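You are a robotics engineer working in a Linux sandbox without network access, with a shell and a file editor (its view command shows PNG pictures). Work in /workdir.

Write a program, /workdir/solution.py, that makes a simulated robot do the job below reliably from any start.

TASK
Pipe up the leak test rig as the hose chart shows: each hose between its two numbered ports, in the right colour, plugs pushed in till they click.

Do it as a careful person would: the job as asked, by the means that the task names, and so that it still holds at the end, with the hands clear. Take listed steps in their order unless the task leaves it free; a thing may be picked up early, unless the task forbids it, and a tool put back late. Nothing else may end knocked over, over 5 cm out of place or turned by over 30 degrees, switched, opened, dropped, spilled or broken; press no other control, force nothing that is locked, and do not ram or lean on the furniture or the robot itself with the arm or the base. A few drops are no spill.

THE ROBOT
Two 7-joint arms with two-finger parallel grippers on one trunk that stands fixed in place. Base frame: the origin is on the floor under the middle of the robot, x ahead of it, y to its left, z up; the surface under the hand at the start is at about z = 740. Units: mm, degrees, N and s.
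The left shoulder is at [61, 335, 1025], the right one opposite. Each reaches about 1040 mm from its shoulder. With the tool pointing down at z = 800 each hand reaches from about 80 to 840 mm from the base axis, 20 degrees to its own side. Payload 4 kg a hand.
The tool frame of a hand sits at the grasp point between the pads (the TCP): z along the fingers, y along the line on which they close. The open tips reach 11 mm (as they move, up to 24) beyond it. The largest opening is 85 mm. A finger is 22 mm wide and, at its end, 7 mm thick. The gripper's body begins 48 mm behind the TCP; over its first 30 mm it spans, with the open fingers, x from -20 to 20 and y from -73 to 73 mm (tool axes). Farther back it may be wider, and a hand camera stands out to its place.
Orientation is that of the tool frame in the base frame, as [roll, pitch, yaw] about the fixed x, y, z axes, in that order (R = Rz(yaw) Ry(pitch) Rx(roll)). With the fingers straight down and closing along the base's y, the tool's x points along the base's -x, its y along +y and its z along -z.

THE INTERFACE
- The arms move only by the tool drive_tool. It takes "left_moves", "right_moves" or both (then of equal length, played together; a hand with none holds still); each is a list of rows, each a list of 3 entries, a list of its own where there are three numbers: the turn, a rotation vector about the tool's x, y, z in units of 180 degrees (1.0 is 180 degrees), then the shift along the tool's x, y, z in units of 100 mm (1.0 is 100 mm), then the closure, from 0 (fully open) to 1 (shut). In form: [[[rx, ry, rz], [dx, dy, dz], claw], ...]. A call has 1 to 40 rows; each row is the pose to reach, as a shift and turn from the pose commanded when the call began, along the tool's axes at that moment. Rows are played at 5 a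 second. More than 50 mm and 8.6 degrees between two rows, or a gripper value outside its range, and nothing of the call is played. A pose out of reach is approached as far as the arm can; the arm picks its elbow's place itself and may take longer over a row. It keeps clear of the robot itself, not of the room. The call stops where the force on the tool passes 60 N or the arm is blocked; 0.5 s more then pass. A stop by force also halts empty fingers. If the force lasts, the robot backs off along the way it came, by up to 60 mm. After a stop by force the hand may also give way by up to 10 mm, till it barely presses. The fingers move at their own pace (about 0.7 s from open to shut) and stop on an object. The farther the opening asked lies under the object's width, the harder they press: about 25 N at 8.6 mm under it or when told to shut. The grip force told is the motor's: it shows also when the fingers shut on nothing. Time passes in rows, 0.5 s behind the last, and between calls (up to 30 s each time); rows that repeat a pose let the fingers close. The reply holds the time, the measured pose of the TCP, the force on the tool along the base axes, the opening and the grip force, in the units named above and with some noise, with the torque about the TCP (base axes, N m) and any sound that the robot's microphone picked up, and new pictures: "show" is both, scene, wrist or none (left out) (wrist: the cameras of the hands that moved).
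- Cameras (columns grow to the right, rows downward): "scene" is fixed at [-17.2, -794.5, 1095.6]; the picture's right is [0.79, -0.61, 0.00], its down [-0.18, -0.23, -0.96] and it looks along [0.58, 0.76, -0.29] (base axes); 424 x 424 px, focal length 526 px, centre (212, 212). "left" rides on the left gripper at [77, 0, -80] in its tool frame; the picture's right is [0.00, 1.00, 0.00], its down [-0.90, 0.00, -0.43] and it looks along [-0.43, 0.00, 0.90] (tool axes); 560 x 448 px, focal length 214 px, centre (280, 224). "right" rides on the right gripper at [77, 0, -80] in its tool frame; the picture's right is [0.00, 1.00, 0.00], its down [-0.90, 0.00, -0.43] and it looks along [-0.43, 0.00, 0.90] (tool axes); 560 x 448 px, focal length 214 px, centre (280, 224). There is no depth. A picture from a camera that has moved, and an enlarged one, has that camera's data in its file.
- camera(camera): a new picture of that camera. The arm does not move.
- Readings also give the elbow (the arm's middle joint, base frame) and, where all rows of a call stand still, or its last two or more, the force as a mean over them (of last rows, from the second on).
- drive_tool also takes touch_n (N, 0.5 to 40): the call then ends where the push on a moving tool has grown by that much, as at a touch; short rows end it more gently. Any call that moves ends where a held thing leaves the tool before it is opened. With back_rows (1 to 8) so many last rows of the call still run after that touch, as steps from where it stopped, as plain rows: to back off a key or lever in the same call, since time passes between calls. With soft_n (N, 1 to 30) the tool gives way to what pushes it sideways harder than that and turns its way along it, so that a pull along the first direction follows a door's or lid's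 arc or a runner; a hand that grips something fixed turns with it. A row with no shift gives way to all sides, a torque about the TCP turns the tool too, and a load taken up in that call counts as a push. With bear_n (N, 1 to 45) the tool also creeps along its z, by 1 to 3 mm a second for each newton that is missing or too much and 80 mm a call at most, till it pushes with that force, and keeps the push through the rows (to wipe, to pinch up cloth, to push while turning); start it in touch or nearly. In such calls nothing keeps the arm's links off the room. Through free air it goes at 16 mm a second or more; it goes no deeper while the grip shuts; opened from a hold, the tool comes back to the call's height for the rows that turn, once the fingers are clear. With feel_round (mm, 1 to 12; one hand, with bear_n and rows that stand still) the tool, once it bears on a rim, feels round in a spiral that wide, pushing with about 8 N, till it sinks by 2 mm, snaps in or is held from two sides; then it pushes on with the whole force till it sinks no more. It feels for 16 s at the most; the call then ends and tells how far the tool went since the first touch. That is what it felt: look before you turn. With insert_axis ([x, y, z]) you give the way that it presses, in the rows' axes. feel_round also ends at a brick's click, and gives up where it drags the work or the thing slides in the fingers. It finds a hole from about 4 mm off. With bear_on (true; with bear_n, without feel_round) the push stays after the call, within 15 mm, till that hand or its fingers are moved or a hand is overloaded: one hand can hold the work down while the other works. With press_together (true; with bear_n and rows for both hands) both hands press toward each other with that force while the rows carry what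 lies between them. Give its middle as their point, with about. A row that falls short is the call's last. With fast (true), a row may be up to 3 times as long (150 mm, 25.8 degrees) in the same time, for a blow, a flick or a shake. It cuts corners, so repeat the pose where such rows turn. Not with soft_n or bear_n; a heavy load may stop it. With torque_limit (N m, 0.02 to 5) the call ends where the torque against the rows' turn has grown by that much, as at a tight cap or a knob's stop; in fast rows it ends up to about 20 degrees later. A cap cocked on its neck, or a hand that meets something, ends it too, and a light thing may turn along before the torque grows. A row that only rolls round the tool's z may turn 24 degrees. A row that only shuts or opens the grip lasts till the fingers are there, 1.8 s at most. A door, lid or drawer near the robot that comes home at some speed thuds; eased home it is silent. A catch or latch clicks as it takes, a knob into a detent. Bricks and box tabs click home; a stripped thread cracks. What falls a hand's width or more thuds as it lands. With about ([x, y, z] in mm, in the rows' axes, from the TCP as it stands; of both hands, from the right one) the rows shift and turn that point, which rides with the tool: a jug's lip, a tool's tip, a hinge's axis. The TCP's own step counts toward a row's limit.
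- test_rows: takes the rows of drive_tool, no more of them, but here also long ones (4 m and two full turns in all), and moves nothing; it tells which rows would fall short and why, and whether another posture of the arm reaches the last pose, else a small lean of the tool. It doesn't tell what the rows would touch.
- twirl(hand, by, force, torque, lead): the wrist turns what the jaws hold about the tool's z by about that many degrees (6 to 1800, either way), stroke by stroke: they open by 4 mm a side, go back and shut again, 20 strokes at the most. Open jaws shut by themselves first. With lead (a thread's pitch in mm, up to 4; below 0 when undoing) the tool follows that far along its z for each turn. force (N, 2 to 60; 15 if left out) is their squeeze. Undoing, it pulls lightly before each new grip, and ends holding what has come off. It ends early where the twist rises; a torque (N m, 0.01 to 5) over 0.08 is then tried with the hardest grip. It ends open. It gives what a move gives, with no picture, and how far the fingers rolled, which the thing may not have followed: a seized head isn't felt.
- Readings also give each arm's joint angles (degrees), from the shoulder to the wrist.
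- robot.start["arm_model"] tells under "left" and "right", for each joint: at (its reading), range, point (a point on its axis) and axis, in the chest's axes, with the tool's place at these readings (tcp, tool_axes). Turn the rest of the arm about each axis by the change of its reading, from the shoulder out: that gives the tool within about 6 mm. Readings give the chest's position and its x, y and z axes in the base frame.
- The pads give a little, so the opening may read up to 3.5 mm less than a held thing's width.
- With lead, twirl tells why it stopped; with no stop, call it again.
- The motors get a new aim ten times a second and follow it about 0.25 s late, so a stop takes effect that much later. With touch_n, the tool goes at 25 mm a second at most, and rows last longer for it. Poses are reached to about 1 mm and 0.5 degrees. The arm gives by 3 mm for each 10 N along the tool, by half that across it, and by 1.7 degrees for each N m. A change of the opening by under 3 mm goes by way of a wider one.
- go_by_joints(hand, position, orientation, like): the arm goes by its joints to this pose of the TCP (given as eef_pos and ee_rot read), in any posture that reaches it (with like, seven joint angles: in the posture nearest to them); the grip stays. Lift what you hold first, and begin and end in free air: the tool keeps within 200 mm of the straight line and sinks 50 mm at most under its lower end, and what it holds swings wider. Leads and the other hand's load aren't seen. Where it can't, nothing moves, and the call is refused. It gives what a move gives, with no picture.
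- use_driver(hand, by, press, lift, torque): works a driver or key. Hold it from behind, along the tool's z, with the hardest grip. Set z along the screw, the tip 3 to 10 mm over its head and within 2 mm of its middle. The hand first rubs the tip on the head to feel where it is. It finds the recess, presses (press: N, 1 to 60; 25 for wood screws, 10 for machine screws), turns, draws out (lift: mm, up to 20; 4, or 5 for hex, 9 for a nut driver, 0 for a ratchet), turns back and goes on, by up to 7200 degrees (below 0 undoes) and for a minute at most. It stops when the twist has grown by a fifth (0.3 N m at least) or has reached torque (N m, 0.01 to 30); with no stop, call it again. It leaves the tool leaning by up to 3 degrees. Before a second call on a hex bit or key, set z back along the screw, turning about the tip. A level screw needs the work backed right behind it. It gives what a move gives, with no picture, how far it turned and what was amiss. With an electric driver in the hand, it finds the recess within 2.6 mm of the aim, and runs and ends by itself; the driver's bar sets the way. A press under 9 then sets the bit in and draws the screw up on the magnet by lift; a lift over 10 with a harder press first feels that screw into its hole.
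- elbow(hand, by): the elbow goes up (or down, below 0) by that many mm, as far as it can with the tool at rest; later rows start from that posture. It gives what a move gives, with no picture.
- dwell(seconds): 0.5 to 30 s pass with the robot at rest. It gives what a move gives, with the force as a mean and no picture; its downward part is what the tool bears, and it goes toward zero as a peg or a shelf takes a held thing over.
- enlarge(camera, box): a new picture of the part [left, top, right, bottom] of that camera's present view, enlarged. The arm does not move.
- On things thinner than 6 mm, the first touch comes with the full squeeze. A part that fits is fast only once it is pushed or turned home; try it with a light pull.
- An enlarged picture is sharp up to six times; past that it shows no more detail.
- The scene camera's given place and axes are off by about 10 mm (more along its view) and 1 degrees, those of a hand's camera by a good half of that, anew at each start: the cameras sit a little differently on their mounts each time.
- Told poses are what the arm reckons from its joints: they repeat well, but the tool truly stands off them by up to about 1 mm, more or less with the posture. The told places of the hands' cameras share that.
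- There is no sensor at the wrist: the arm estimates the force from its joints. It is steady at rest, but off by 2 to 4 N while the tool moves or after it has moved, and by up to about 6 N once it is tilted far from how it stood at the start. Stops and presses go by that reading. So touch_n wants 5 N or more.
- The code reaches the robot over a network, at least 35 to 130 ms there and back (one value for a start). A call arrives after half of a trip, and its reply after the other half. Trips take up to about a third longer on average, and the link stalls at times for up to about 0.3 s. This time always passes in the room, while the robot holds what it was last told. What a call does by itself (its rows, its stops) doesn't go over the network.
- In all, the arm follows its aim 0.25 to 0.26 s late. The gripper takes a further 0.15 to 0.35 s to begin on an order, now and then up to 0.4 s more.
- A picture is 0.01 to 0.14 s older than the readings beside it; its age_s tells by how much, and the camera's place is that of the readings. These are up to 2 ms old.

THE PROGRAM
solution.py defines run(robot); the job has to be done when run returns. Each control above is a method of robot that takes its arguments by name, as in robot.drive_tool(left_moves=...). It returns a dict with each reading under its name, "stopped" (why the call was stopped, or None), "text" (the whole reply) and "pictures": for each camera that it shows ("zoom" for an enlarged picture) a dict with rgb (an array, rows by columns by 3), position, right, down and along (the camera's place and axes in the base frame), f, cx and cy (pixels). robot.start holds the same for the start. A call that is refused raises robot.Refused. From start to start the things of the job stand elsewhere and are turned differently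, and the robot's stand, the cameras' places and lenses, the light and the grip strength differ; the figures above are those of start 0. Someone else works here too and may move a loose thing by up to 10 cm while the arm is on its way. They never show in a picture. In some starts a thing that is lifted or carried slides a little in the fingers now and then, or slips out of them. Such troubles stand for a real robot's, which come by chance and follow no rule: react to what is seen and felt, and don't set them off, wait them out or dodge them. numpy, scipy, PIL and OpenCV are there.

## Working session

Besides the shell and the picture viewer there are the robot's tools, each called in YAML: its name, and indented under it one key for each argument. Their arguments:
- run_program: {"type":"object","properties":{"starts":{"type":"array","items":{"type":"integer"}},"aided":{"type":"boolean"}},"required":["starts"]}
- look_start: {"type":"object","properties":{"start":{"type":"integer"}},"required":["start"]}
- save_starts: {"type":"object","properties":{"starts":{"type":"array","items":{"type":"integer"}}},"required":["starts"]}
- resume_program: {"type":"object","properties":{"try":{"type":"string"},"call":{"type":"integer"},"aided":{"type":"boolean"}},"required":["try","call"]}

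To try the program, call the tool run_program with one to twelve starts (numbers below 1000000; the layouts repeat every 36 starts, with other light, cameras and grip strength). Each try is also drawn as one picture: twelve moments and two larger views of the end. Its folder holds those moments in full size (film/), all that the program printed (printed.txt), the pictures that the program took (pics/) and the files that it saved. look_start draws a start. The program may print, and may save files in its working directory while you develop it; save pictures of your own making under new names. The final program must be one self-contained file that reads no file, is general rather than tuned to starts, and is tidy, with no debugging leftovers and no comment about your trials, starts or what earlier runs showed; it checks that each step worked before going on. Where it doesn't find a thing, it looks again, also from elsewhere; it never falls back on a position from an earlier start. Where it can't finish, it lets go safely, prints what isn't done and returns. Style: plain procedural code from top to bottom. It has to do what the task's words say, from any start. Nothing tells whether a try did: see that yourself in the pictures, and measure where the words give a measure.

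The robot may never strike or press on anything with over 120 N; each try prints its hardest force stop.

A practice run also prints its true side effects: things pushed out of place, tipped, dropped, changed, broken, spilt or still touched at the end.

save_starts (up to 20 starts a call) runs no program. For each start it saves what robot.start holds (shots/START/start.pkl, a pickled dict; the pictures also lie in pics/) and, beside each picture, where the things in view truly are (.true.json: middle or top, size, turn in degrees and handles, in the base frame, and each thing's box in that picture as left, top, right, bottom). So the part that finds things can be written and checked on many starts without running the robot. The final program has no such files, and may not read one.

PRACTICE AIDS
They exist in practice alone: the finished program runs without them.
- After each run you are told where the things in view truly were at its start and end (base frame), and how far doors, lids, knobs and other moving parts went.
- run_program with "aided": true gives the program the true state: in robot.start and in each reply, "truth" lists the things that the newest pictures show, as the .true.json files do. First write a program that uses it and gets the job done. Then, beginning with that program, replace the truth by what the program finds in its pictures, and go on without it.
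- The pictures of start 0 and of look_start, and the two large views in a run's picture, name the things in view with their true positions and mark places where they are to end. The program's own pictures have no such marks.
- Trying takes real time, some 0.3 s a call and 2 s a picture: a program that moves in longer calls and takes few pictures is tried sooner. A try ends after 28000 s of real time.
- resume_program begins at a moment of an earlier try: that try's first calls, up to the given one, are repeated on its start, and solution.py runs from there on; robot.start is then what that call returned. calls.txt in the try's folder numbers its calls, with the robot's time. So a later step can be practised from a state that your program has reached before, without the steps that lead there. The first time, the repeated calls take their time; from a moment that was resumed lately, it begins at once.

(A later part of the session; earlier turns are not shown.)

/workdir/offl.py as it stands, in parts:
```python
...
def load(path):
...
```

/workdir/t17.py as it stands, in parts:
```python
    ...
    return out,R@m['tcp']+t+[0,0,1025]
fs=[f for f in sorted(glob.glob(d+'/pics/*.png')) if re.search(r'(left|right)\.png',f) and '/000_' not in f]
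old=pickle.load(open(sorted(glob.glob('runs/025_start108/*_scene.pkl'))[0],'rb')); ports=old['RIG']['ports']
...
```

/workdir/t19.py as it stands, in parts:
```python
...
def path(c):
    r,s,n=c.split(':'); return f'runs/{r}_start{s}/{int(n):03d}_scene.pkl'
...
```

```bash
cd /workdir; sed -n 1040,1551p solution.py
```

```text
                return hand, grasp, path[2:-1]
            refused.append((hand, path))
    return None


# ---------------------------------------------------------------- handling

def is_still_there(robot, hand, grasp):
    """Whether the hand, hovering over a grasp, sees what it is to grip."""
    view = look(robot, hand)
    shown = cv2.dilate(purity(view["rgb"], grasp["colour"]), np.ones((3, 3)))
    return np.mean(sample(shown, project(view, grasp["marks"])) > 0.2) > 0.55


def holds(hand, grasp):
    return grasp["widths"][0] < READINGS[hand + "_grip_width"] < grasp["widths"][1]


def grip(robot, hand, grasp):
    """Go down to a grasp and shut the fingers. True if they hold what they should."""
    OPENING[hand] = grasp["opening"]
    if not move(robot, hand, over(grasp, 135)) or not move(robot, hand, over(grasp, 45), step=32, rest=1):
        return False
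    if not is_still_there(robot, hand, grasp):
        return False
    move(robot, hand, over(grasp, 20), over(grasp, 0), step=5, touch_n=9)
    short = (grasp["place"] - tool_pose(hand)[0]) @ grasp["axes"][:, 2]
    if short > 5:
        return False
    if READINGS["stopped"]:
        move(robot, hand, over(grasp, max(short, 0) + 1.5))
    set_opening(robot, hand, 0)
    return holds(hand, grasp)


def let_go(robot, hand, opening=24):
    """Open the fingers and lift the hand clear. What is still held high up is first brought down."""
    if OPENING[hand] < 10:
        back, left, height = bench_place(tool_pose(hand)[0])
        if height > 110 and READINGS[hand + "_grip_width"] > 2:
            move(robot, hand, (on_bench(np.clip(back, 80, 230), left, 60), tool_pose(hand)[1]), touch_n=12)
        set_opening(robot, hand, opening)
    place, axes = tool_pose(hand)
    above, _ = lifted_off((place, axes))
    if not move(robot, hand, (place - 15 * axes[:, 2], axes), (place - 40 * axes[:, 2], axes), (above, axes)):
        back, left, height = bench_place(above)
        move(robot, hand, (on_bench(np.clip(back, 100, 300), left, height), axes))
    OPENING[hand] = 85


def carry(robot, plan):
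    """Grip as planned and go through the plan's poses, letting a hose that hangs free come to rest
    before it is lowered. True if the hand arrives with its load."""
    hand, grasp, poses = plan
    heights = np.array([place[2] - TABLE for place, _ in poses])
    top = np.flatnonzero(heights > heights.max() - 1)[-1]
    gripped = arrived = grip(robot, hand, grasp)
    if gripped and heights[top] > 200:
        arrived = move(robot, hand, *poses[:top + 1], step=36, ease=True)
        READINGS.update(robot.dwell(seconds=2.5))
        poses = poses[top + 1:]
    if arrived and move(robot, hand, *poses, step=24, rest=1, ease=True) and holds(hand, grasp):
        return True
    print("A %s hose was not %s; looking again." % (grasp["colour"], "carried all the way" if gripped else "gripped"))
    MISSED.append(grasp["point"])
    return False


def seen_from(pose, plug):
    """A plug in the axes of a tool at this pose."""
    return dict(plug, middle=(plug["middle"] - pose[0]) @ pose[1], nose=plug["nose"] @ pose[1])


def centred(held):
    """A held plug as it lies when the fingers have shut on it."""
    return dict(held, middle=held["middle"] * [1, 0, 1], nose=unit(held["nose"] * [1, 0, 1]))


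def placed_plug(hand, held):
    place, axes = tool_pose(hand)
    return dict(held, middle=place + axes @ held["middle"], nose=axes @ held["nose"])


def tool_for(held, middle, pitch=0.0):
    """The tool's pose that has the held plug at middle, pointing at the rig with its nose up by pitch."""
    nose = turn(-pitch * RIG["left"]) @ RIG["ahead"]
    axes = plug_axes(nose) @ plug_axes(held["nose"], np.cross(held["nose"], [0, 1, 0])).T
    return middle - axes @ held["middle"], axes


def before_port(port, gap):
    """Where a plug's middle is when its nose is gap short of the port."""
    return port - (BODY + NOSE + gap) * RIG["ahead"]


def inspect_held(robot, hand, held, grey):
    """Measure how a plug sits in the fingers, where it may have slid; gives it and the picture.
    The picture tells little of its distance, so a plug that shows where it should is taken to be as far."""
    plug = placed_plug(hand, centred(held))
    plug["roll"] = 30 * (READINGS[hand + "_grip_width"] > 15.3)
    view = look_closely(robot, hand, np.array([280, 280]), 3.5, grey)
    side = tool_pose(hand)[1][:, 1]
    fits = []
    for along, rise, pitch in itertools.product((0, -8, 8), (0, -6, 6), (0, -18, 18)):
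        nose = turn(pitch * side) @ plug["nose"]
        guess = dict(plug, middle=plug_points(plug, along) + rise * UP, nose=nose)
        fits.append(fit_plug([view], guess, (6, 3, 1.5, 0.8), np.cross(nose, side), (3, 1, 3, 10, 8, 0.2)))
        if fits[-1]["support"] > 0.7:
            break
    best = max(fits, key=lambda fit: fit["support"] + 0.1 * (fit is fits[0]))
    ray, slide = unit(plug["middle"] - camera_pose(view)[0]), best["middle"] - plug["middle"]
    if abs(slide @ np.cross(ray, side)) < 2.5:
        best["middle"] = best["middle"] - (slide @ ray) * unit(best["middle"] - camera_pose(view)[0])
    return seen_from(tool_pose(hand), best), view


def push(robot, hand, pose):
    """Push towards a pose till the force stops the hand. True if a click was heard.
    Where nothing stops it, the aim is taken back by what the hand lags, so that it presses no more."""
    move(robot, hand, pose, step=3, touch_n=24)
    clicked = "snap" in READINGS["text"]
    if not READINGS["stopped"]:
        place, axes = tool_pose(hand)
        move(robot, hand, (2 * place - pose[0], axes))
    return clicked or "snap" in READINGS["text"]


def insert(robot, hand, grasp, held, number, grey):
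    """Push the held plug into a port till it clicks; where it meets the rim, try a little off."""
    port = RIG["ports"][number]
    for lift, aside in ((1.5, 0), (3, 0), (4.5, 0), (0, 0), (2.5, 2), (2.5, -2), (6, 0), (-2, 0)):
        for _ in range(3):
            held, view = inspect_held(robot, hand, held, grey)
            ready = tool_for(held, before_port(port, 14))
            if angle_between(ready[1], tool_pose(hand)[1]) < 6:
                break
            move(robot, hand, ready, step=8, rest=1)
        pixel = ring_pixel(view, port, RIG["left"], 4)
        if pixel is not None:
            port = meet_plane(view, pixel, port, RIG["ahead"])
        aim = port + lift * UP + aside * RIG["left"]
        if not move(robot, hand, tool_for(held, before_port(aim, 5)), step=6, rest=1) or not holds(hand, grasp):
            return False
        if push(robot, hand, tool_for(held, before_port(aim, -NOSE - 16))):
            CLICKED.add(number)
            return True
        move(robot, hand, tool_for(held, before_port(port, 14)), step=8, rest=1)
        if not holds(hand, grasp):
            return False
    return False


# ---------------------------------------------------------------- steps of the job

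def lane_of(port):
    return bench_place(RIG["ports"][port])[1]


def course_of(hose):
    """Points along a hose and its plugs."""
    return np.concatenate([hose["points"]] + [plug_points(plug, np.arange(-20, 31, 5.0)) for plug in hose["plugs"]])


def clearance(points, hoses):
    """How far each of the points is from the nearest of the hoses, seen from above."""
    taken = np.concatenate([course_of(hose) for hose in hoses] + [UP[None]])
    return cKDTree(taken[:, :2]).query(points[..., :2])[0]


def other_hoses(scene, hose):
    return [other for other in scene["hoses"] if other is not hose]


def seen_from_plug(hose, plug):
    """The hose with its points counted from this plug."""
    return hose if plug is hose["plugs"][0] else dict(hose, points=hose["points"][::-1], plugs=hose["plugs"][::-1])


def hose_pose(grasp, point, swing):
    """The tool's pose that has the gripped spot of a hose at point, turned by the rotation swing."""
    return point + swing @ (grasp["place"] - grasp["point"]), swing @ grasp["axes"]


def turn_onto(direction, wanted, most=180):
    """The turn about the upright, by most degrees at most, that gives a direction the wanted heading."""
    return turn(UP * np.clip((heading(wanted) - heading(direction) + 180) % 360 - 180, -most, most))


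def hanging_route(plug, lane):
    """A plug's route, as (middle, pitch), on which its hose hangs free and then sets down in a lane."""
    back, left, _ = bench_place(plug["middle"])
    return [(on_bench(np.clip(back, 90, 130), left, 200), 5), (on_bench(100, left, 335), 15),
            (on_bench(70, lane, 335), 15), (on_bench(70, lane, 305), 15), (on_bench(100, lane, 190), 5)]


def plug_plans(scene, plug, route):
    """Plans to grip a plug, take it clear of the rig and then along a route."""
    plans = []
    for grasp in plug_grasps(scene, plug):
        held = centred(seen_from(over(grasp, 0), plug))
        back, _, height = bench_place(plug["middle"])
        clear = grasp["place"] - max(55 - back, 0) * RIG["ahead"] + (0 if "port" in plug else 5) * UP
        poses = [(clear, grasp["axes"]), (clear + max(60 - height, 0) * UP, grasp["axes"])]
        plans.append((grasp, poses + [tool_for(held, middle, pitch) for middle, pitch in route]))
    return plans


def leg_plans(scene, hose, plug, routes):
    """Plans to grip the hose behind a plug, turn the plug towards the rig and take it along one of the
    routes, each given with its price. High up the plug hangs under the hand; low down it trails in front."""
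    plans = []
    for grasp, most, (route, price) in itertools.product(
            hose_grasps(scene, seen_from_plug(hose, plug), 4, 20, (0, 20, -20)), (100, 45), routes):
        behind = BODY + CONE + STRIDE * grasp["index"]
        swing = turn_onto(-grasp["tangent"], RIG["ahead"], most)
        lifted = at_height(grasp["point"], max(grasp["point"][2] - TABLE + 15, 45))
        poses = [hose_pose(grasp, lifted - max(50 - bench_place(plug["middle"])[0], 0) * RIG["ahead"], np.eye(3))]
        for middle, _ in route:
            share = np.interp(middle[2] - TABLE, (45, 300), (1, 0.25))
            poses.append(hose_pose(grasp, middle - behind * (share * RIG["ahead"] + 0.7 * (1 - share) * UP), swing))
        plans.append((dict(grasp, price=grasp["price"] + price + (100 - most) / 50), poses))
    return plans


def plug_in(robot, scene, plug, port, landing=None):
    """Take a plug to a port and push it home. With a landing, the whole hose is lifted clear of the others
    and its far end is laid down in front of that port. False if the plug cannot be got at."""
    back, left, _ = bench_place(plug["middle"])
    lane = lane_of(port)
    if landing is None:
        route = [(on_bench(max(back, 60), left, 70), 0)]
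    else:
        drop = lane_of(landing) + 50
        route = hanging_route(plug, drop) + [(on_bench(100, (drop + lane) / 2, 110), 0)]
    route += [(on_bench(55, lane, 70), 0), (before_port(RIG["ports"][port], 14), 0)]
    plan = best_plan(robot, plug_plans(scene, plug, route))
    if plan is None:
        return False
    hand, grasp, _ = plan
    CLICKED.discard(port)
    held = seen_from(over(grasp, 0), plug)
    grey = scene["views"][HANDS.index(hand)]["grey"]
    if carry(robot, plan) and not insert(robot, hand, grasp, held, port, grey):
        print("No click at port %d; the plug will be gripped afresh." % (port + 1))
        held = centred(held)
        move(robot, hand, tool_for(held, on_bench(70, lane, 45)), tool_for(held, on_bench(90, lane, 28)), step=20)
    let_go(robot, hand)
    return True


def shift(robot, plans):
    """Carry out the best of the plans and let go. False if none of them is possible."""
    plan = best_plan(robot, plans)
    if plan is not None:
        carry(robot, plan)
        let_go(robot, plan[0], plan[1]["widths"][0] + 14)
    return plan is not None


def unplug(robot, scene, plug):
    """Pull a plug out of its port and lay it down."""
    return shift(robot, plug_plans(scene, plug, [(on_bench(100, lane_of(plug["port"]), 28), 0)]))


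def cheapest_lanes(lanes, prices, count):
    """Up to count lanes that lie well apart, each with its price."""
    best = []
    for price, lane in sorted(zip(prices, lanes)):
        if len(best) < count and all(abs(lane - other) > 45 for other, _ in best):
            best.append((lane, price))
    return best


def parking_lanes(scene, hose, busy):
    """The best lanes along the bench's front edge in which to park a hose.
    Lanes to the right of busy have work going on in front of them."""
    lanes = np.arange(lane_of(-1) - 55, lane_of(0) + 105, 10)
    strips = on_bench(np.arange(205, 421, 15)[:, None], lanes[:, None, None], 0)
    prices = (np.maximum(58 - clearance(strips, other_hoses(scene, hose)), 0).mean(1) / 3 + 0.7 * (lanes < busy)
              + np.abs(lanes - bench_place(hose["points"])[1].mean()) / 250)
    return cheapest_lanes(lanes, prices, 3)


def left_plug(hose):
    """The plug from which a hose that lies flat bends to the right.
    None if its bend stands on edge, or if its trace is not to be trusted for a kink or for want of a plug."""
    bend = hose["points"][len(hose["points"]) // 2 - 12:][:25]
    normal = unit(np.cross(bend[:-1] - bend.mean(0), bend[1:] - bend.mean(0)).sum(0))
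    ways = unit(np.diff(hose["points"], axis=0))
    trusted = len(hose["plugs"]) == 2 and np.sum(ways[2:] * ways[:-2], axis=1).min() > 0.3
    return hose["plugs"][int(normal[2] < 0)] if trusted and abs(normal[2]) > 0.6 else None


def plugs_are_inboard(robot, hand, scene, hose):
    """Whether the other hand sees both plugs of the hose that this one holds lie well inside the bench's edge."""
    other, lane = OTHER[hand], bench_place(tool_pose(hand)[0])[1]
    move(robot, other, (on_bench(170, lane + SIDE[other] * 380, 235), attitude(0, 0, -SIDE[other] * 25)), rest=1)
    view = look(robot, other)
    back, left, _ = np.mgrid[120:296:2, -130:130:2, 0:1]
    spots = on_bench(back, lane + left, 8)
    alike = [dict(each, points=UP[None]) for each in other_hoses(scene, hose) if each["colour"] == hose["colour"]]
    shown = purity(sample(view["rgb"], project(view, spots)), hose["colour"]) > 0.3
    bodies = ndimage.binary_opening(shown & (clearance(spots, alike) > 14), np.ones((7, 7)))
    areas = 4 * np.bincount(ndimage.label(bodies)[0].ravel())[1:]
    return np.sum(areas > 250) + np.sum(areas > 1000) >= 2


def park(robot, scene, hose, busy):
    """Lift a flat hose by its bend till it hangs free, and lay it down at the bench's front edge, out of the
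    way of the fitted hoses. Its plugs set down early and trail; where they do not, it is left short of the edge."""
    if left_plug(hose) is None:
        return False
    points, middle = hose["points"], len(hose["points"]) // 2
    legs = sum(points[middle + 18 * way] - points[middle + 8 * way] for way in (1, -1))
    swing = turn_onto(legs, RIG["ahead"])
    ends = np.mean([plug["middle"] for plug in hose["plugs"]], axis=0)
    back, left, _ = bench_place(0.8 * ends + 0.2 * points[middle])
    plans = []
    for grasp, (lane, price), (depth, tilt) in itertools.product(
            hose_grasps(scene, hose, middle, 4, (30, -30, 15, -15, 0)), parking_lanes(scene, hose, busy),
            ((415, 0), (415, 18), (395, 30))):
        way = [(0.7 * grasp["point"] + 0.3 * ends + 130 * UP, np.eye(3)),
               (on_bench(np.clip(back, 90, 190), left, 280), np.eye(3))]
        way += [(on_bench(depth - short, lane, height), turn(tilt * part * RIG["left"]) @ swing)
                for short, height, part in ((305, 280, 0), (295, 225, 0), (205, 160, 0),
                                            (115, 115, 0.5), (45, 62, 1), (0, 14, 1))]
        plans.append((dict(grasp, price=grasp["price"] + price + tilt / 20), [hose_pose(grasp, *pose) for pose in way]))
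    plan = best_plan(robot, plans)
    if plan is None:
        return False
    hand, grasp, poses = plan
    carry(robot, plan)
    at_edge = holds(hand, grasp) and bench_place(tool_pose(hand)[0])[0] > EDGE - 60
    if at_edge and not plugs_are_inboard(robot, hand, scene, hose):
        hanging, landing, trailing, (place, axes) = poses[2:6]
        move(robot, hand, trailing, hanging, landing, trailing, (place - 100 * UP, axes), step=20, rest=1, ease=True)
    let_go(robot, hand, 17)
    return True


def lay_out(robot, scene, hose, towards=None, urge=1):
    """Lift a loose hose by one end till it hangs free, and lay it down again, wide open, where there is room:
    near where it lay or else towards a given lane, the more so the greater the urge."""
    lanes = np.arange(lane_of(-1) + 40, lane_of(0) + 45, 10)
    patch = on_bench(*np.mgrid[70:221:15, -90:1:15, 0:1].reshape(3, -1, 1)).reshape(11, 7, 3)
    crowding = np.maximum(30 - clearance(patch + lanes[:, None, None, None] * RIG["left"], other_hoses(scene, hose)), 0)
    now = max(bench_place(plug["middle"])[1] for plug in hose["plugs"])
    prices = (crowding.mean((1, 2)) + crowding[:, 1:6, -1].mean(1) + 2 * (np.abs(lanes - now) < 15)
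              + urge * np.abs(lanes - (now if towards is None else towards)) / 200)
    by_hose, by_plug = [], []
    for plug in hose["plugs"]:
        routes = [(hanging_route(plug, lane - 110) + [(on_bench(105, lane - 10, 90), 0), (on_bench(115, lane, 15), 0)],
                   price) for lane, price in cheapest_lanes(lanes, prices, 8)]
        by_hose += leg_plans(scene, hose, plug, routes)
        by_plug += plug_plans(scene, plug, routes[0][0])
    return shift(robot, by_hose) or shift(robot, by_plug)


def lay_open(robot, scene, hose, plug):
    """Grip a half fitted hose behind its free plug, and lay that plug in the open, facing the rig: so far
    from the fitted plug that the hose does not spring open, and not so far that it pulls that plug out."""
    ends = seen_from_plug(hose, plug)
    fitted = plug_points(ends["plugs"][1], -BODY - CONE)
    others = other_hoses(scene, hose) + [{"points": ends["points"][45:], "plugs": ends["plugs"][1:]}]
    spots = on_bench(*np.mgrid[70:151:10, -400:441:10, 8:9].reshape(3, -1, 1))
    gaps = clearance(spots[:, None] + np.arange(-40, 31, 10)[:, None] * RIG["ahead"], others).min(1)
    spot = spots[np.argmin(np.linalg.norm(spots - plug["middle"], axis=1) / 50 + np.maximum(38 - gaps, 0) / 4
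                           + np.abs(np.abs((spots - fitted) @ RIG["left"]) - 135) / 20)]
    plans = leg_plans(scene, hose, plug, [([(at_height(spot, 45), 0), (at_height(spot, 15), 0)], 0)])
    return shift(robot, [(grasp, poses) for grasp, poses in plans
                         if np.linalg.norm(poses[-1][0] - fitted) < HOSE_LENGTH - STRIDE * grasp["index"] - 60])


# ---------------------------------------------------------------- what to do next

def lies_on(upper, lower):
    """Whether one hose crosses over another."""
    first, second = course_of(upper), course_of(lower)
    distances, nearest = cKDTree(second[:, :2]).query(first[:, :2])
    rises = (first[:, 2] - second[nearest, 2])[distances < 4]
    return upper is not lower and np.sum(np.clip(rises, -6, 6)) > 3


def topmost(hose, loose):
    """The loose hose that is on top of the heap in which this one lies."""
    for _ in loose:
        hose = next((other for other in loose if lies_on(other, hose)), hose)
    return hose


def is_in_front(hose, first, last):
    """Whether a hose lies where one that is fitted between these ports is going to lie, half fitted or whole."""
    back, left, _ = bench_place(course_of(hose))
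    right_end = min(lane_of(last) - 35, lane_of(first) - 180)
    return np.any((back < LOOP_DEPTH) & (left < lane_of(first) + 15) & (left > right_end))


def misplaced(scene, links):
    """The plugs that stick in ports where they must not stay."""
    wrong = []
    for (colour, a, b), hose in itertools.product(links, scene["hoses"]):
        ports = [plug.get("port") for plug in hose["plugs"]] + [None]
        for own, mate in ((a, b), (b, a)):
            if own in ports:
                other_end = ports[1 - ports.index(own)]
                crossed = other_end != mate and (other_end is not None or mate in scene["seated"])
                if hose["colour"] != colour or (crossed and hose["margin"] > 8):
                    wrong.append(scene["seated"][own])
    return sorted(wrong, key=lambda plug: -plug["port"])


def clear_away(robot, scene, hose, busy):
    """Park a hose, or lay it flat so that it can be parked."""
    return park(robot, scene, hose, busy) or lay_out(robot, scene, hose)


def finish_link(robot, scene, loose, fitted, port):
    """Take the other end of the hose whose plug is fitted to its port; failing that, take the hose off again."""
    hose = next(hose for hose in scene["hoses"] if any(plug is fitted for plug in hose["plugs"]))
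    upper = topmost(hose, loose)
    return any(plug_in(robot, scene, plug, port)
               or (upper is not hose and clear_away(robot, scene, upper, lane_of(port)))
               or lay_open(robot, scene, hose, plug)
               for plug in hose["plugs"] if "port" not in plug) or unplug(robot, scene, fitted)


def begin_link(robot, scene, loose, link, idle):
    """Plug the first end of a hose in. Unless that has come to nothing for long, first clear away
    what lies on the hose or in front of its ports."""
    colour, a, b = link
    landing = min(b + 2, PORTS - 1) if b + 1 in scene["seated"] else b
    busy = lane_of(a) + 40
    own = sorted((hose for hose in loose if hose["colour"] == colour), key=lambda hose: (
        not is_in_front(hose, a, landing), topmost(hose, loose) is not hose, -bench_place(hose["points"])[1].mean()))
    for hose in own:
        in_the_way = [other for other in loose if idle < 7 and other is not hose
                      and (lies_on(other, hose) or is_in_front(other, a, landing))]
        if any(clear_away(robot, scene, each, busy) for other in in_the_way for each in (topmost(other, loose), other)):
            return True
        first = left_plug(hose)
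        if ((first and plug_in(robot, scene, first, a, landing))
                or lay_out(robot, scene, hose, lane_of(a), 1 + idle) or park(robot, scene, hose, busy)):
            return True
    return False


def is_home(plug):
    return plug["port"] in CLICKED and plug["out"] < 4.5


def open_links(scene, links):
    """The links that are not yet made as the chart shows them."""
    wrong = [plug["port"] for plug in misplaced(scene, links)]
    home = [port for port, plug in scene["seated"].items() if is_home(plug) and port not in wrong]
    return [link for link in links if link[1] not in home or link[2] not in home]


def take_step(robot, scene, links, idle):
    """Do the next thing that brings the job on. False if nothing could be done."""
    seated = scene["seated"]
    loose = [hose for hose in scene["hoses"] if not any("port" in plug for plug in hose["plugs"])]
    if len(scene["plugs"]) == PORTS and any(unplug(robot, scene, plug) for plug in misplaced(scene, links)):
        return True
    if any(plug_in(robot, scene, plug, port) for port, plug in seated.items() if not is_home(plug)):
        return True
    for _, a, b in links:
        if (a in seated) != (b in seated):
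            return finish_link(robot, scene, loose, *((seated[a], b) if a in seated else (seated[b], a)))
    untouched = [link for link in links if link[1] not in seated]
    return bool(untouched) and begin_link(robot, scene, loose, untouched[0], idle)


def look_over(robot, links, before, idle):
    """Survey the bench; where a plug is missing or a hose is hard to follow, again from other places."""
    scenes = []
    for shift in np.roll([0, 40, -40], -idle):
        scenes.append(survey(robot, links, before, shift))
        if len(scenes[-1]["plugs"]) == PORTS and all(hose["margin"] > 8 for hose in scenes[-1]["hoses"]):
            break
    return max(reversed(scenes), key=lambda scene: len(scene["plugs"]))


def pipe_up(robot, links):
    """Look and act in turns till all links are made, or till nothing has come of many turns."""
    scene, most, idle = None, 0, 0
    while idle < 16:
        scene = look_over(robot, links, scene, idle)
        if not open_links(scene, links):
            return
        idle += 1
        if len(scene["seated"]) > most:
            most, idle = len(scene["seated"]), 0
            MISSED.clear()
        if len(scene["plugs"]) < PORTS - 4 or not take_step(robot, scene, links, idle):
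            idle += 1
    raise Unfinished("no hose is made between ports " + ", ".join(
        "%d and %d (%s)" % (a + 1, b + 1, colour) for colour, a, b in open_links(scene, links)))


def run(robot):
    READINGS.update(robot.start)
    try:
        for hand in filter(is_wound, HANDS):
            unwind(robot, hand, tool_pose(hand))
        measure_rig(robot)
        pipe_up(robot, sorted(read_chart(robot), key=lambda link: link[1]))
        print("All hoses are plugged in as the chart shows.")
    except (Unfinished, robot.Refused) as reason:
        for hand in HANDS:
            if OPENING[hand] < 85:
                let_go(robot, hand)
        print("Not done:", reason)
```

View /workdir/runs/034_start805450/film.png

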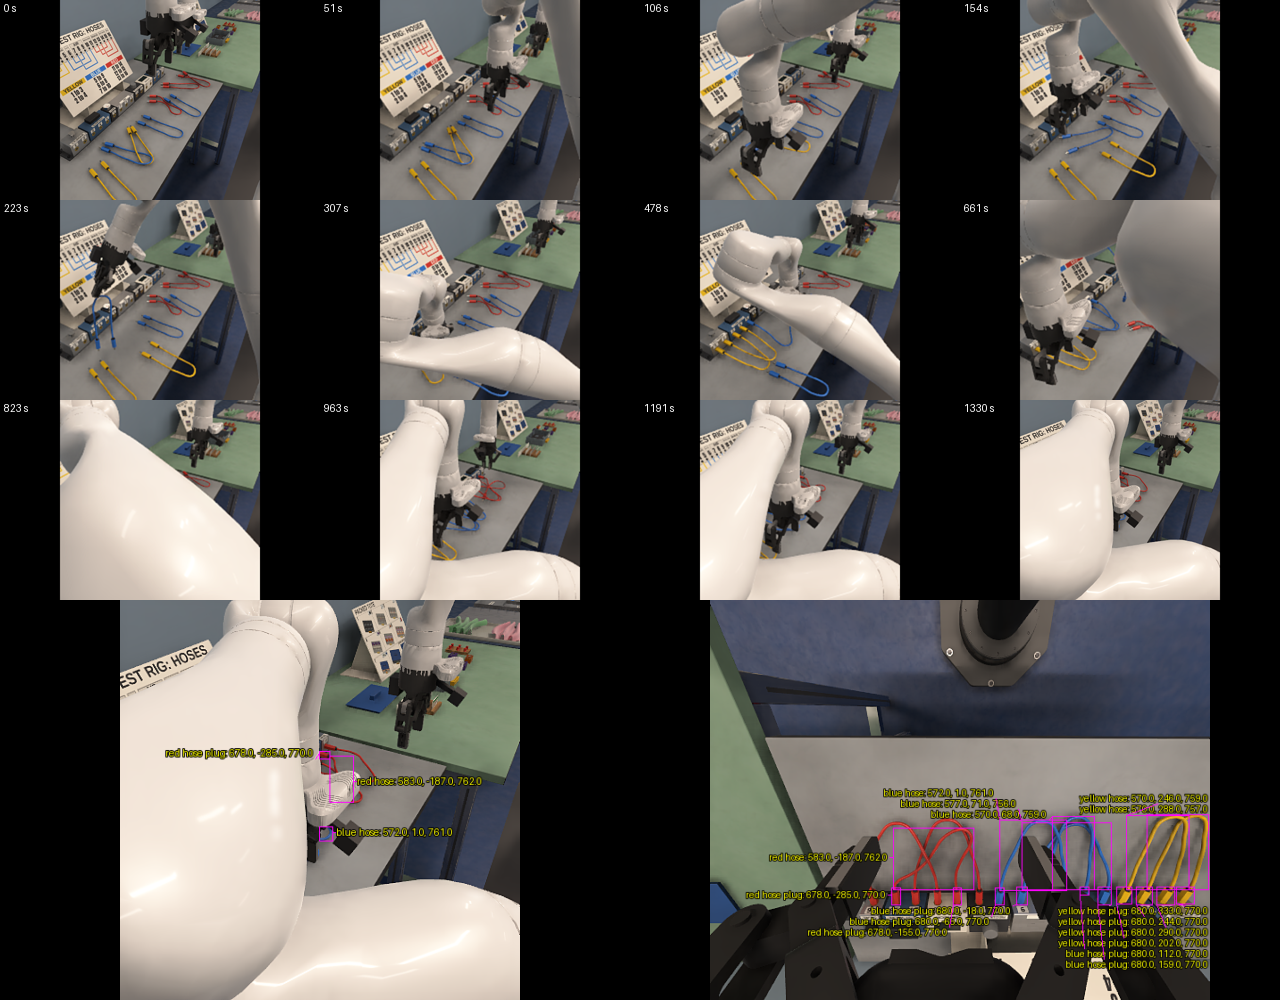

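```bash
cd /workdir; cat xr.py; cat mk.sh; ls *.py; for d in runs/034_*; do echo $d $(ls $d/pics | grep png | sort -n | tail -12 | tr '\n' ' '); done; tail -5 runs/034_start805450/calls.txt | cut -c1-300; cat runs/034_start805450/pics/999_left.json
```

```text
import glob as _glob
def run(robot):
    READINGS['arm_model'] = _pickle.load(open('/workdir/shots/0/start.pkl', 'rb'))['arm_model']
    READINGS.update(robot.start)
    t = robot.start['time']
    path, steps = min(eval(open('/workdir/v/resume.txt').read()), key=lambda e: abs(e[0] - t))[1:]
    d = _pickle.load(open(sorted(_glob.glob('/workdir/runs/%s/*_scene.pkl' % path))[0], 'rb'))
    ERRORS.update(d['ERRORS']); RIG.update(d['RIG'])
    scene = None; CLICKED.update(range(16))
    for k in range(steps + 1):
        scene = look_over(robot, d['links'], scene, 0)
        if k < steps and open_links(scene, d['links']): take_step(robot, scene, d['links'], 0)
#!/bin/bash
cd /workdir; cat src/*.py dev.py "$@" > solution.py; python3 -m pyflakes solution.py 2>/dev/null; python3 -c "import ast;ast.parse(open('solution.py').read())"
base.py
cal0.py
dev.py
e1.py
e2.py
e3.py
e4.py
e5.py
e6.py
e7.py
mont.py
offl.py
show.py
solution.py
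t1.py
t10.py
t11.py
t12.py
t13.py
t14.py
t15.py
t16.py
t17.py
t18.py
t19.py
t2.py
t20.py
t21.py
t22.py
t23.py
t24.py
t25.py
t26.py
t27.py
t28.py
t3.py
t4.py
t5.py
t6.py
t7.py
t8.py
t9.py
t9b.py
t_cal.py
top.py
tr.py
tv.py
vis0.py
x1.py
x2.py
x3.py
xr.py
runs/034_start158041 848_left.png 849_right.png 852_left.png 853_right.png 855_left.png 856_right.png 858_left.png 859_right.png 861_left.png 862_right.png 864_left.png 865_right.png
runs/034_start28819 764_left.png 765_right.png 767_left.png 768_right.png 770_left.png 771_right.png 773_left.png 774_right.png 776_left.png 777_right.png 779_left.png 780_right.png
runs/034_start311647 789_left.png 790_right.png 792_left.png 793_right.png 795_left.png 796_right.png 798_left.png 799_right.png 801_left.png 802_right.png 804_left.png 805_right.png
runs/034_start368129 961_left.png 962_right.png 964_left.png 965_right.png 967_left.png 968_right.png 970_left.png 971_right.png 973_left.png 974_right.png 976_left.png 977_right.png
runs/034_start36876 787_left.png 788_right.png 790_left.png 791_right.png 793_left.png 794_right.png 796_left.png 797_right.png 799_left.png 800_right.png 802_left.png 803_right.png
runs/034_start376652 716_left.png 717_right.png 719_left.png 720_right.png 722_left.png 723_right.png 725_left.png 726_right.png 728_left.png 729_right.png 731_left.png 732_right.png
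runs/034_start445832 751_left.png 752_right.png 754_left.png 755_right.png 757_left.png 758_right.png 760_left.png 761_right.png 763_left.png 764_right.png 766_left.png 767_right.png
runs/034_start507191 730_left.png 731_right.png 733_left.png 734_right.png 736_left.png 737_right.png 739_left.png 740_right.png 742_left.png 743_right.png 745_left.png 746_right.png
runs/034_start522661 754_left.png 755_right.png 758_left.png 759_right.png 761_left.png 762_right.png 764_left.png 765_right.png 767_left.png 768_right.png 770_left.png 771_right.png
runs/034_start710174 774_left.png 775_right.png 777_left.png 778_right.png 780_left.png 781_right.png 783_left.png 784_right.png 786_left.png 787_right.png 789_left.png 790_right.png
runs/034_start781566 727_left.png 728_right.png 730_left.png 731_right.png 733_left.png 734_right.png 736_left.png 737_right.png 739_left.png 740_right.png 742_left.png 743_right.png
runs/034_start805450 1093_left.png 1094_right.png 1097_left.png 1098_right.png 1100_left.png 1101_right.png 1103_left.png 1104_right.png 1106_left.png 1107_right.png 1109_left.png 1110_right.png
1047 1327.3 s camera
1048 1327.5 s camera
1049 1329.6 s drive_tool
1050 1329.7 s camera
1051 1329.8 s camera
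{"position": [426.8, 82.1, 1055.9], "right": [0.0053, 1.0, -0.0005], "down": [0.904, -0.0047, 0.4275], "along": [0.4275, -0.0027, -0.9041], "f": 214.2, "cx": 280.0, "cy": 224.0, "age_s": 0.111}
```

```bash
cd /workdir; cat t25.py
```

```text
"""final views of the reds: t25.py run"""
from offl import *
ims=[]
for r in sorted(glob.glob('runs/%03d_*'%int(sys.argv[1]))):
    f=sorted(glob.glob(r+'/*_scene.pkl'))[-1]; d=load(f)
    v=min(d['views'],key=lambda v:np.linalg.norm(camera_pose(v)[0]-on_bench(170,-230,265)))
    k=1.45; b,l=np.mgrid[-15:190:1/k,-40:-380:-1/k]
    im=sample(v['rgb'],project(v,on_bench(b[...,None],l[...,None],28)))
    im=np.clip(im[...,::-1]*125,0,255).astype('u1').copy()
    for p in range(9,16): cv2.putText(im,str(p+1),(int(k*(-40-lane_of(p)))+12,40),0,0.45,(255,255,255),1)
    cv2.putText(im,r[9:],(3,im.shape[0]-6),0,0.5,(255,255,255),1); ims.append(im)
    print(r[9:],'out',np.round([d['scene']['seated'][p]['out'] for p in sorted(d['scene']['seated'])],1), 'min margin',round(min(h['margin'] for h in d['scene']['hoses'])))
mont(ims,'v/m.png',3,1.0)
```

```bash
cd /workdir; cat > endv.py <<'EOF'
"""end views from the pictures of a clean run: endv.py RUN out.png ylo yhi [starts]"""
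import sys, glob, json, os, numpy as np, cv2
run, out, ylo, yhi = int(sys.argv[1]), sys.argv[2], float(sys.argv[3]), float(sys.argv[4])
dirs = sorted(glob.glob('runs/%03d_*' % run))
if len(sys.argv) > 5: dirs = [d for d in dirs if d.split('start')[1] in sys.argv[5:]]
ims = []
for d in dirs:
    fs = sorted(glob.glob(d + '/pics/*.png'), key=lambda f: int(os.path.basename(f).split('_')[0]))[-12:]
    js = [json.load(open(f[:-4] + '.json')) for f in fs]
    P = np.array([j['position'] for j in js])
    xs = np.sort(P[:, 0]); face = xs[0] + 77 + 300   # camera 77 behind TCP, rear row 300 back
    mid = P[:, 1].mean()
    want = np.array([face - 190 - 77, mid + (ylo + yhi) / 2, 1055])
    if len(sys.argv) > 5 or True: want[0] += 110
    i = np.argmin(np.linalg.norm((P - want) * [1, 1, 0.2], axis=1)); j = js[i]
    k = 1.45
    x, y = np.mgrid[face + 25:face - 200:-1 / k, mid + yhi:mid + ylo:-1 / k]
    pts = np.stack([x, y, np.full_like(x, 768)], -1) - j['position']
    z = pts @ np.array(j['along'])
    u = (pts @ np.array(j['right'])) / z * j['f'] + j['cx'] - .5; v = (pts @ np.array(j['down'])) / z * j['f'] + j['cy'] - .5
    im = cv2.remap(cv2.imread(fs[i]), u.astype('f4'), v.astype('f4'), cv2.INTER_CUBIC)
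    cv2.putText(im, d.split('start')[1], (3, im.shape[0] - 6), 0, 0.55, (255, 255, 255), 2); ims.append(im)
h = min(i.shape[0] for i in ims); w = min(i.shape[1] for i in ims); ims = [i[:h, :w] for i in ims]
c = max(1, min(len(ims), 1560 // w))
while len(ims) % c: ims.append(np.zeros_like(ims[0]))
cv2.imwrite(out, np.vstack([np.hstack(ims[r:r + c]) for r in range(0, len(ims), c)]))
EOF
python3 endv.py 34 v/end34_red.png -390 -40; python3 -c "
from PIL import Image; print(Image.open('/workdir/v/end34_red.png').size)"
```

```text
(1524, 1308)
```

View /workdir/v/end34_red.png

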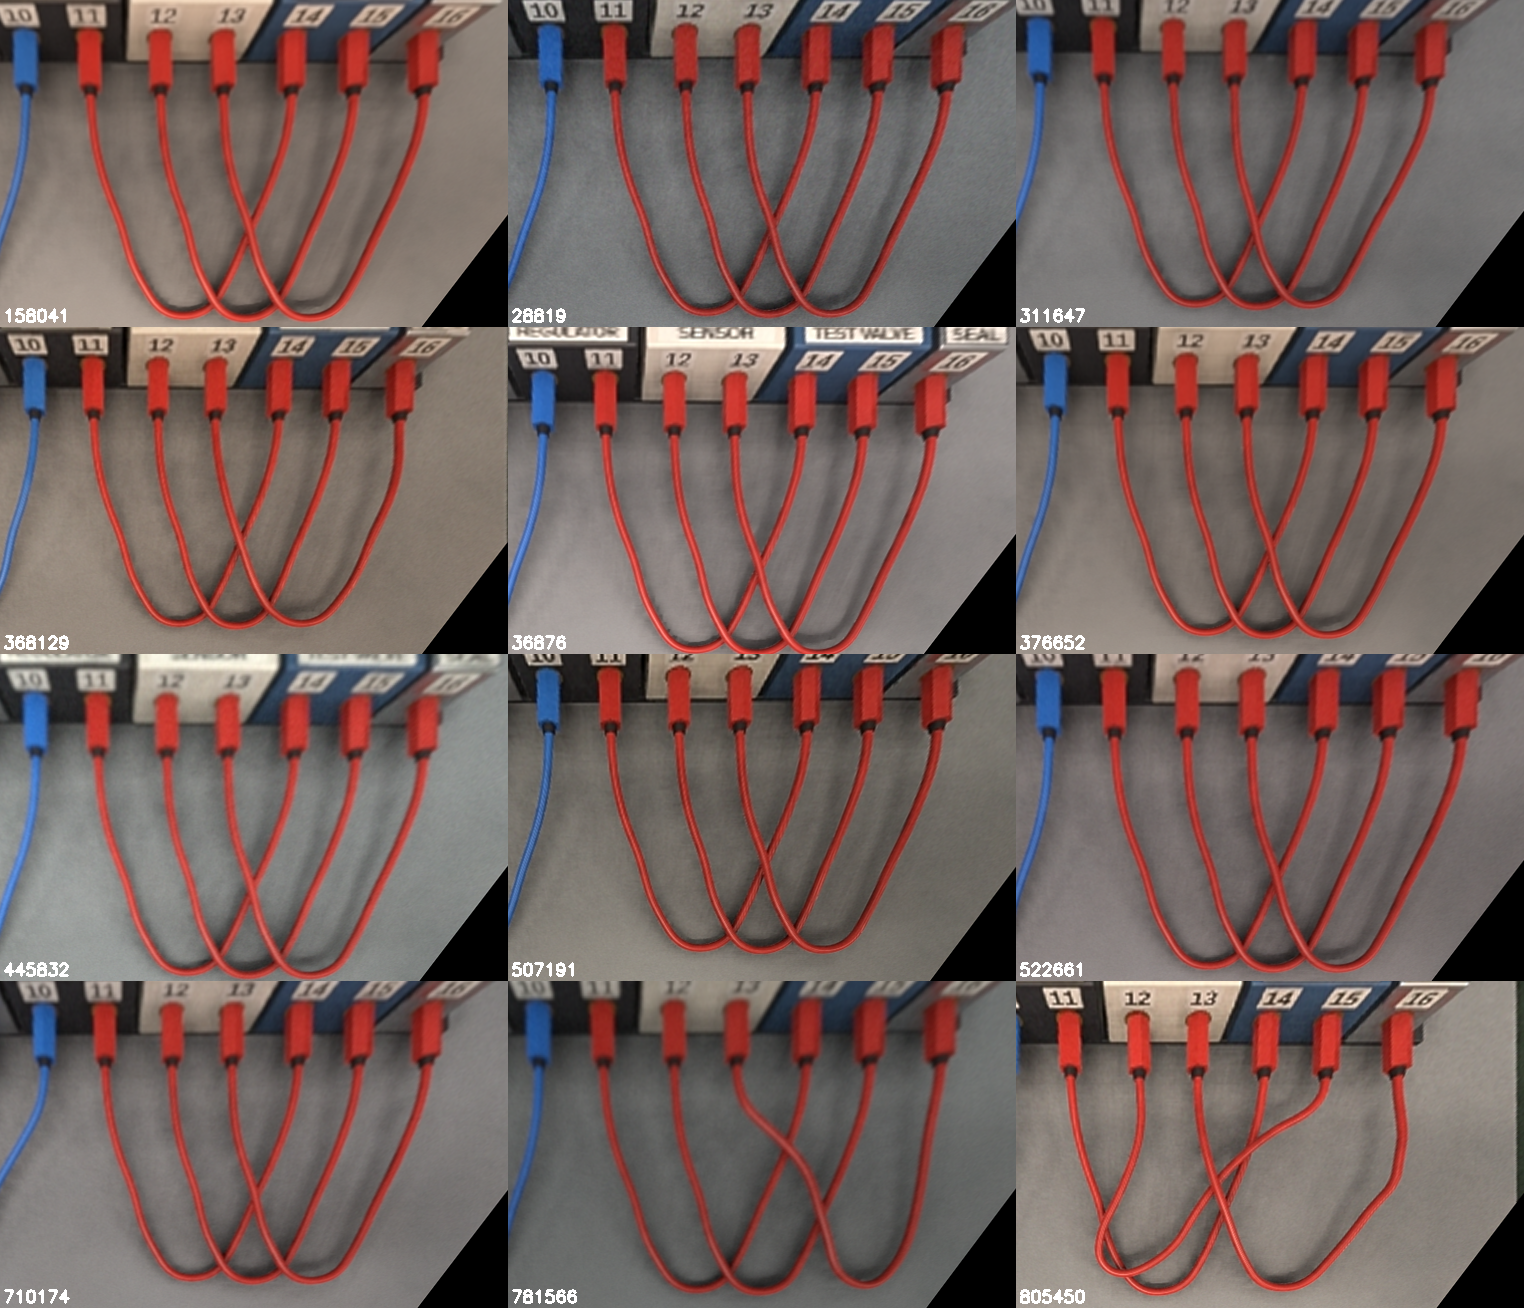

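```bash
cd /workdir; cp solution.py v/solution_v10_clean.py; python3 endv.py 34 v/end34_yb.png -110 390; python3 - <<'EOF'
from PIL import Image
im=Image.open('/workdir/v/end34_yb.png'); print(im.size); im.resize((int(im.width*0.8),int(im.height*0.8))).save('/workdir/v/end34_yb.png')
EOF
cat dev.py | head -60; grep -n "snap\|pop" runs/034_start805450/calls.txt | head; head -3 runs/034_start805450/calls.txt
```

```text
(1450, 1962)


# ---- development hooks
import os as _os, pickle as _pickle, time as _time
np.set_printoptions(precision=1, suppress=True, linewidth=200)
_T0 = _time.time()
def say(*a):
    with open('say.txt', 'a') as f: print(f"[{READINGS.get('time', 0):.0f}]", *a, file=f)
def pack(v):
    w = {k: v[k] for k in ('hand', 'grey', 'lines', 'told', 'f', 'centre')}; w['tool'] = tool_pose(v['hand'])
    w['png'] = cv2.imencode('.png', np.clip(v['rgb'] * v['grey'] + .5, 0, 255).astype(np.uint8))[1]
    return w
_N = [0]
def keep(name, views=(), **more):
    _N[0] += 1
    name = '%03d_%s' % (_N[0], name)
    _pickle.dump(dict(views=[pack(v) for v in views], ERRORS=ERRORS, RIG=RIG, time=READINGS.get('time'), **more), open(name + '.pkl', 'wb'))
    return name
def _extra():
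    return [l[:150] for l in READINGS['text'].split('\n') if not l.startswith(('left_', 'right_', 'chest', 'time')) and 'joints allow' not in l and l.strip()]
_move_hands = move_hands
def move_hands(robot, goals, *a, **k):
    ok = _move_hands(robot, goals, *a, **k)
    if k.get('touch_n', 0) > 15:
        h = next(iter(goals)); say('  push', 'S' if 'snap' in READINGS['text'] else 'x', round(float((goals[h][-1][0] - tool_pose(h)[0]) @ RIG['ahead']) - 16, 1), 'F%.0f' % READINGS[h + '_ft_force'][0], '' if READINGS['stopped'] else 'nostop')
    elif not ok:
        say('  short', {h: (np.round(bench_place(g[0]) if RIG else g[0]).tolist(), (tool_pose(h)[0] - g[0]).round(1).tolist(), round(float(angle_between(tool_pose(h)[1], g[1])), 1), READINGS[h + '_ft_force']) for h, g in ((h, p[-1]) for h, p in goals.items())}, _extra())
    elif 'heard' in READINGS['text']: say('  heard', _extra())
    return ok
def pl(p):
    b = bench_place(p['middle'])
    return f"{p['colour'][0]}({b[0]:.0f},{b[1]:.0f},{b[2]:.0f} y{heading(p['nose']):.0f} p{np.degrees(np.arcsin(p['nose'][2])):.0f} {p['score']:.2f}/{p['support']:.2f})" if 'port' not in p else f"{p['colour'][0]}#{p['port'] + 1}(out{p['out']:.1f} {p['score']:.2f}/{p['support']:.2f})"
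_understand = understand
def understand(views, links, before=None):
    sc = _understand(views, links, before)
    name = keep('scene', views, scene={k: v for k, v in sc.items() if k != 'views'}, links=links)
    say(name, 'plugs', len(sc['plugs']), 'seated', [p + 1 for p in sc['seated']], f'real {_time.time() - _T0:.0f} cpu {_time.process_time():.0f}')
    for h in sc['hoses']:
        if not all(p['still'] for p in h['plugs']): say('     ', _hs(h), f"m{h['margin']:.0f}")
    return sc
_inspect_held = inspect_held
def inspect_held(robot, hand, held, grey):
    new, view = _inspect_held(robot, hand, held, grey)
    name = keep('held', [view], before=held, after=new)
    fr = plug_axes(held['nose'], np.cross(held['nose'], [0, 1, 0]))
    say(' ', name, 'shift', (new['middle'] - held['middle']) @ fr, 'turn', np.degrees(new['nose'] @ fr)[1:], f"sup {new['support']:.2f} w {READINGS[hand + '_grip_width']}")
    return new, view
_grip = grip
def grip(robot, hand, grasp):
    w = _grip(robot, hand, grasp)
    ax = grasp['axes']
    say('  grip', hand, np.round(bench_place(grasp['point'])), f"i{grasp.get('index')} yaw {heading(np.cross(ax[:, 1], UP)):.0f} tilt {np.degrees(np.arccos(min(1, -ax[2, 2]))):.0f} open {grasp['opening']} room {grasp['room']:.1f} price {grasp['price']:.1f} -> {w} {READINGS[hand + '_grip_width']}")
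    return w
_is_still_there = is_still_there
def is_still_there(robot, hand, grasp):
    ok = _is_still_there(robot, hand, grasp)
    if not ok: say('  NOT THERE', keep('hover', [look(robot, hand)], grasp=grasp))
    return ok
_in_reach = in_reach
def in_reach(robot, hand, poses):
1 2.9 s drive_tool
2 3.0 s camera
3 3.1 s camera
```

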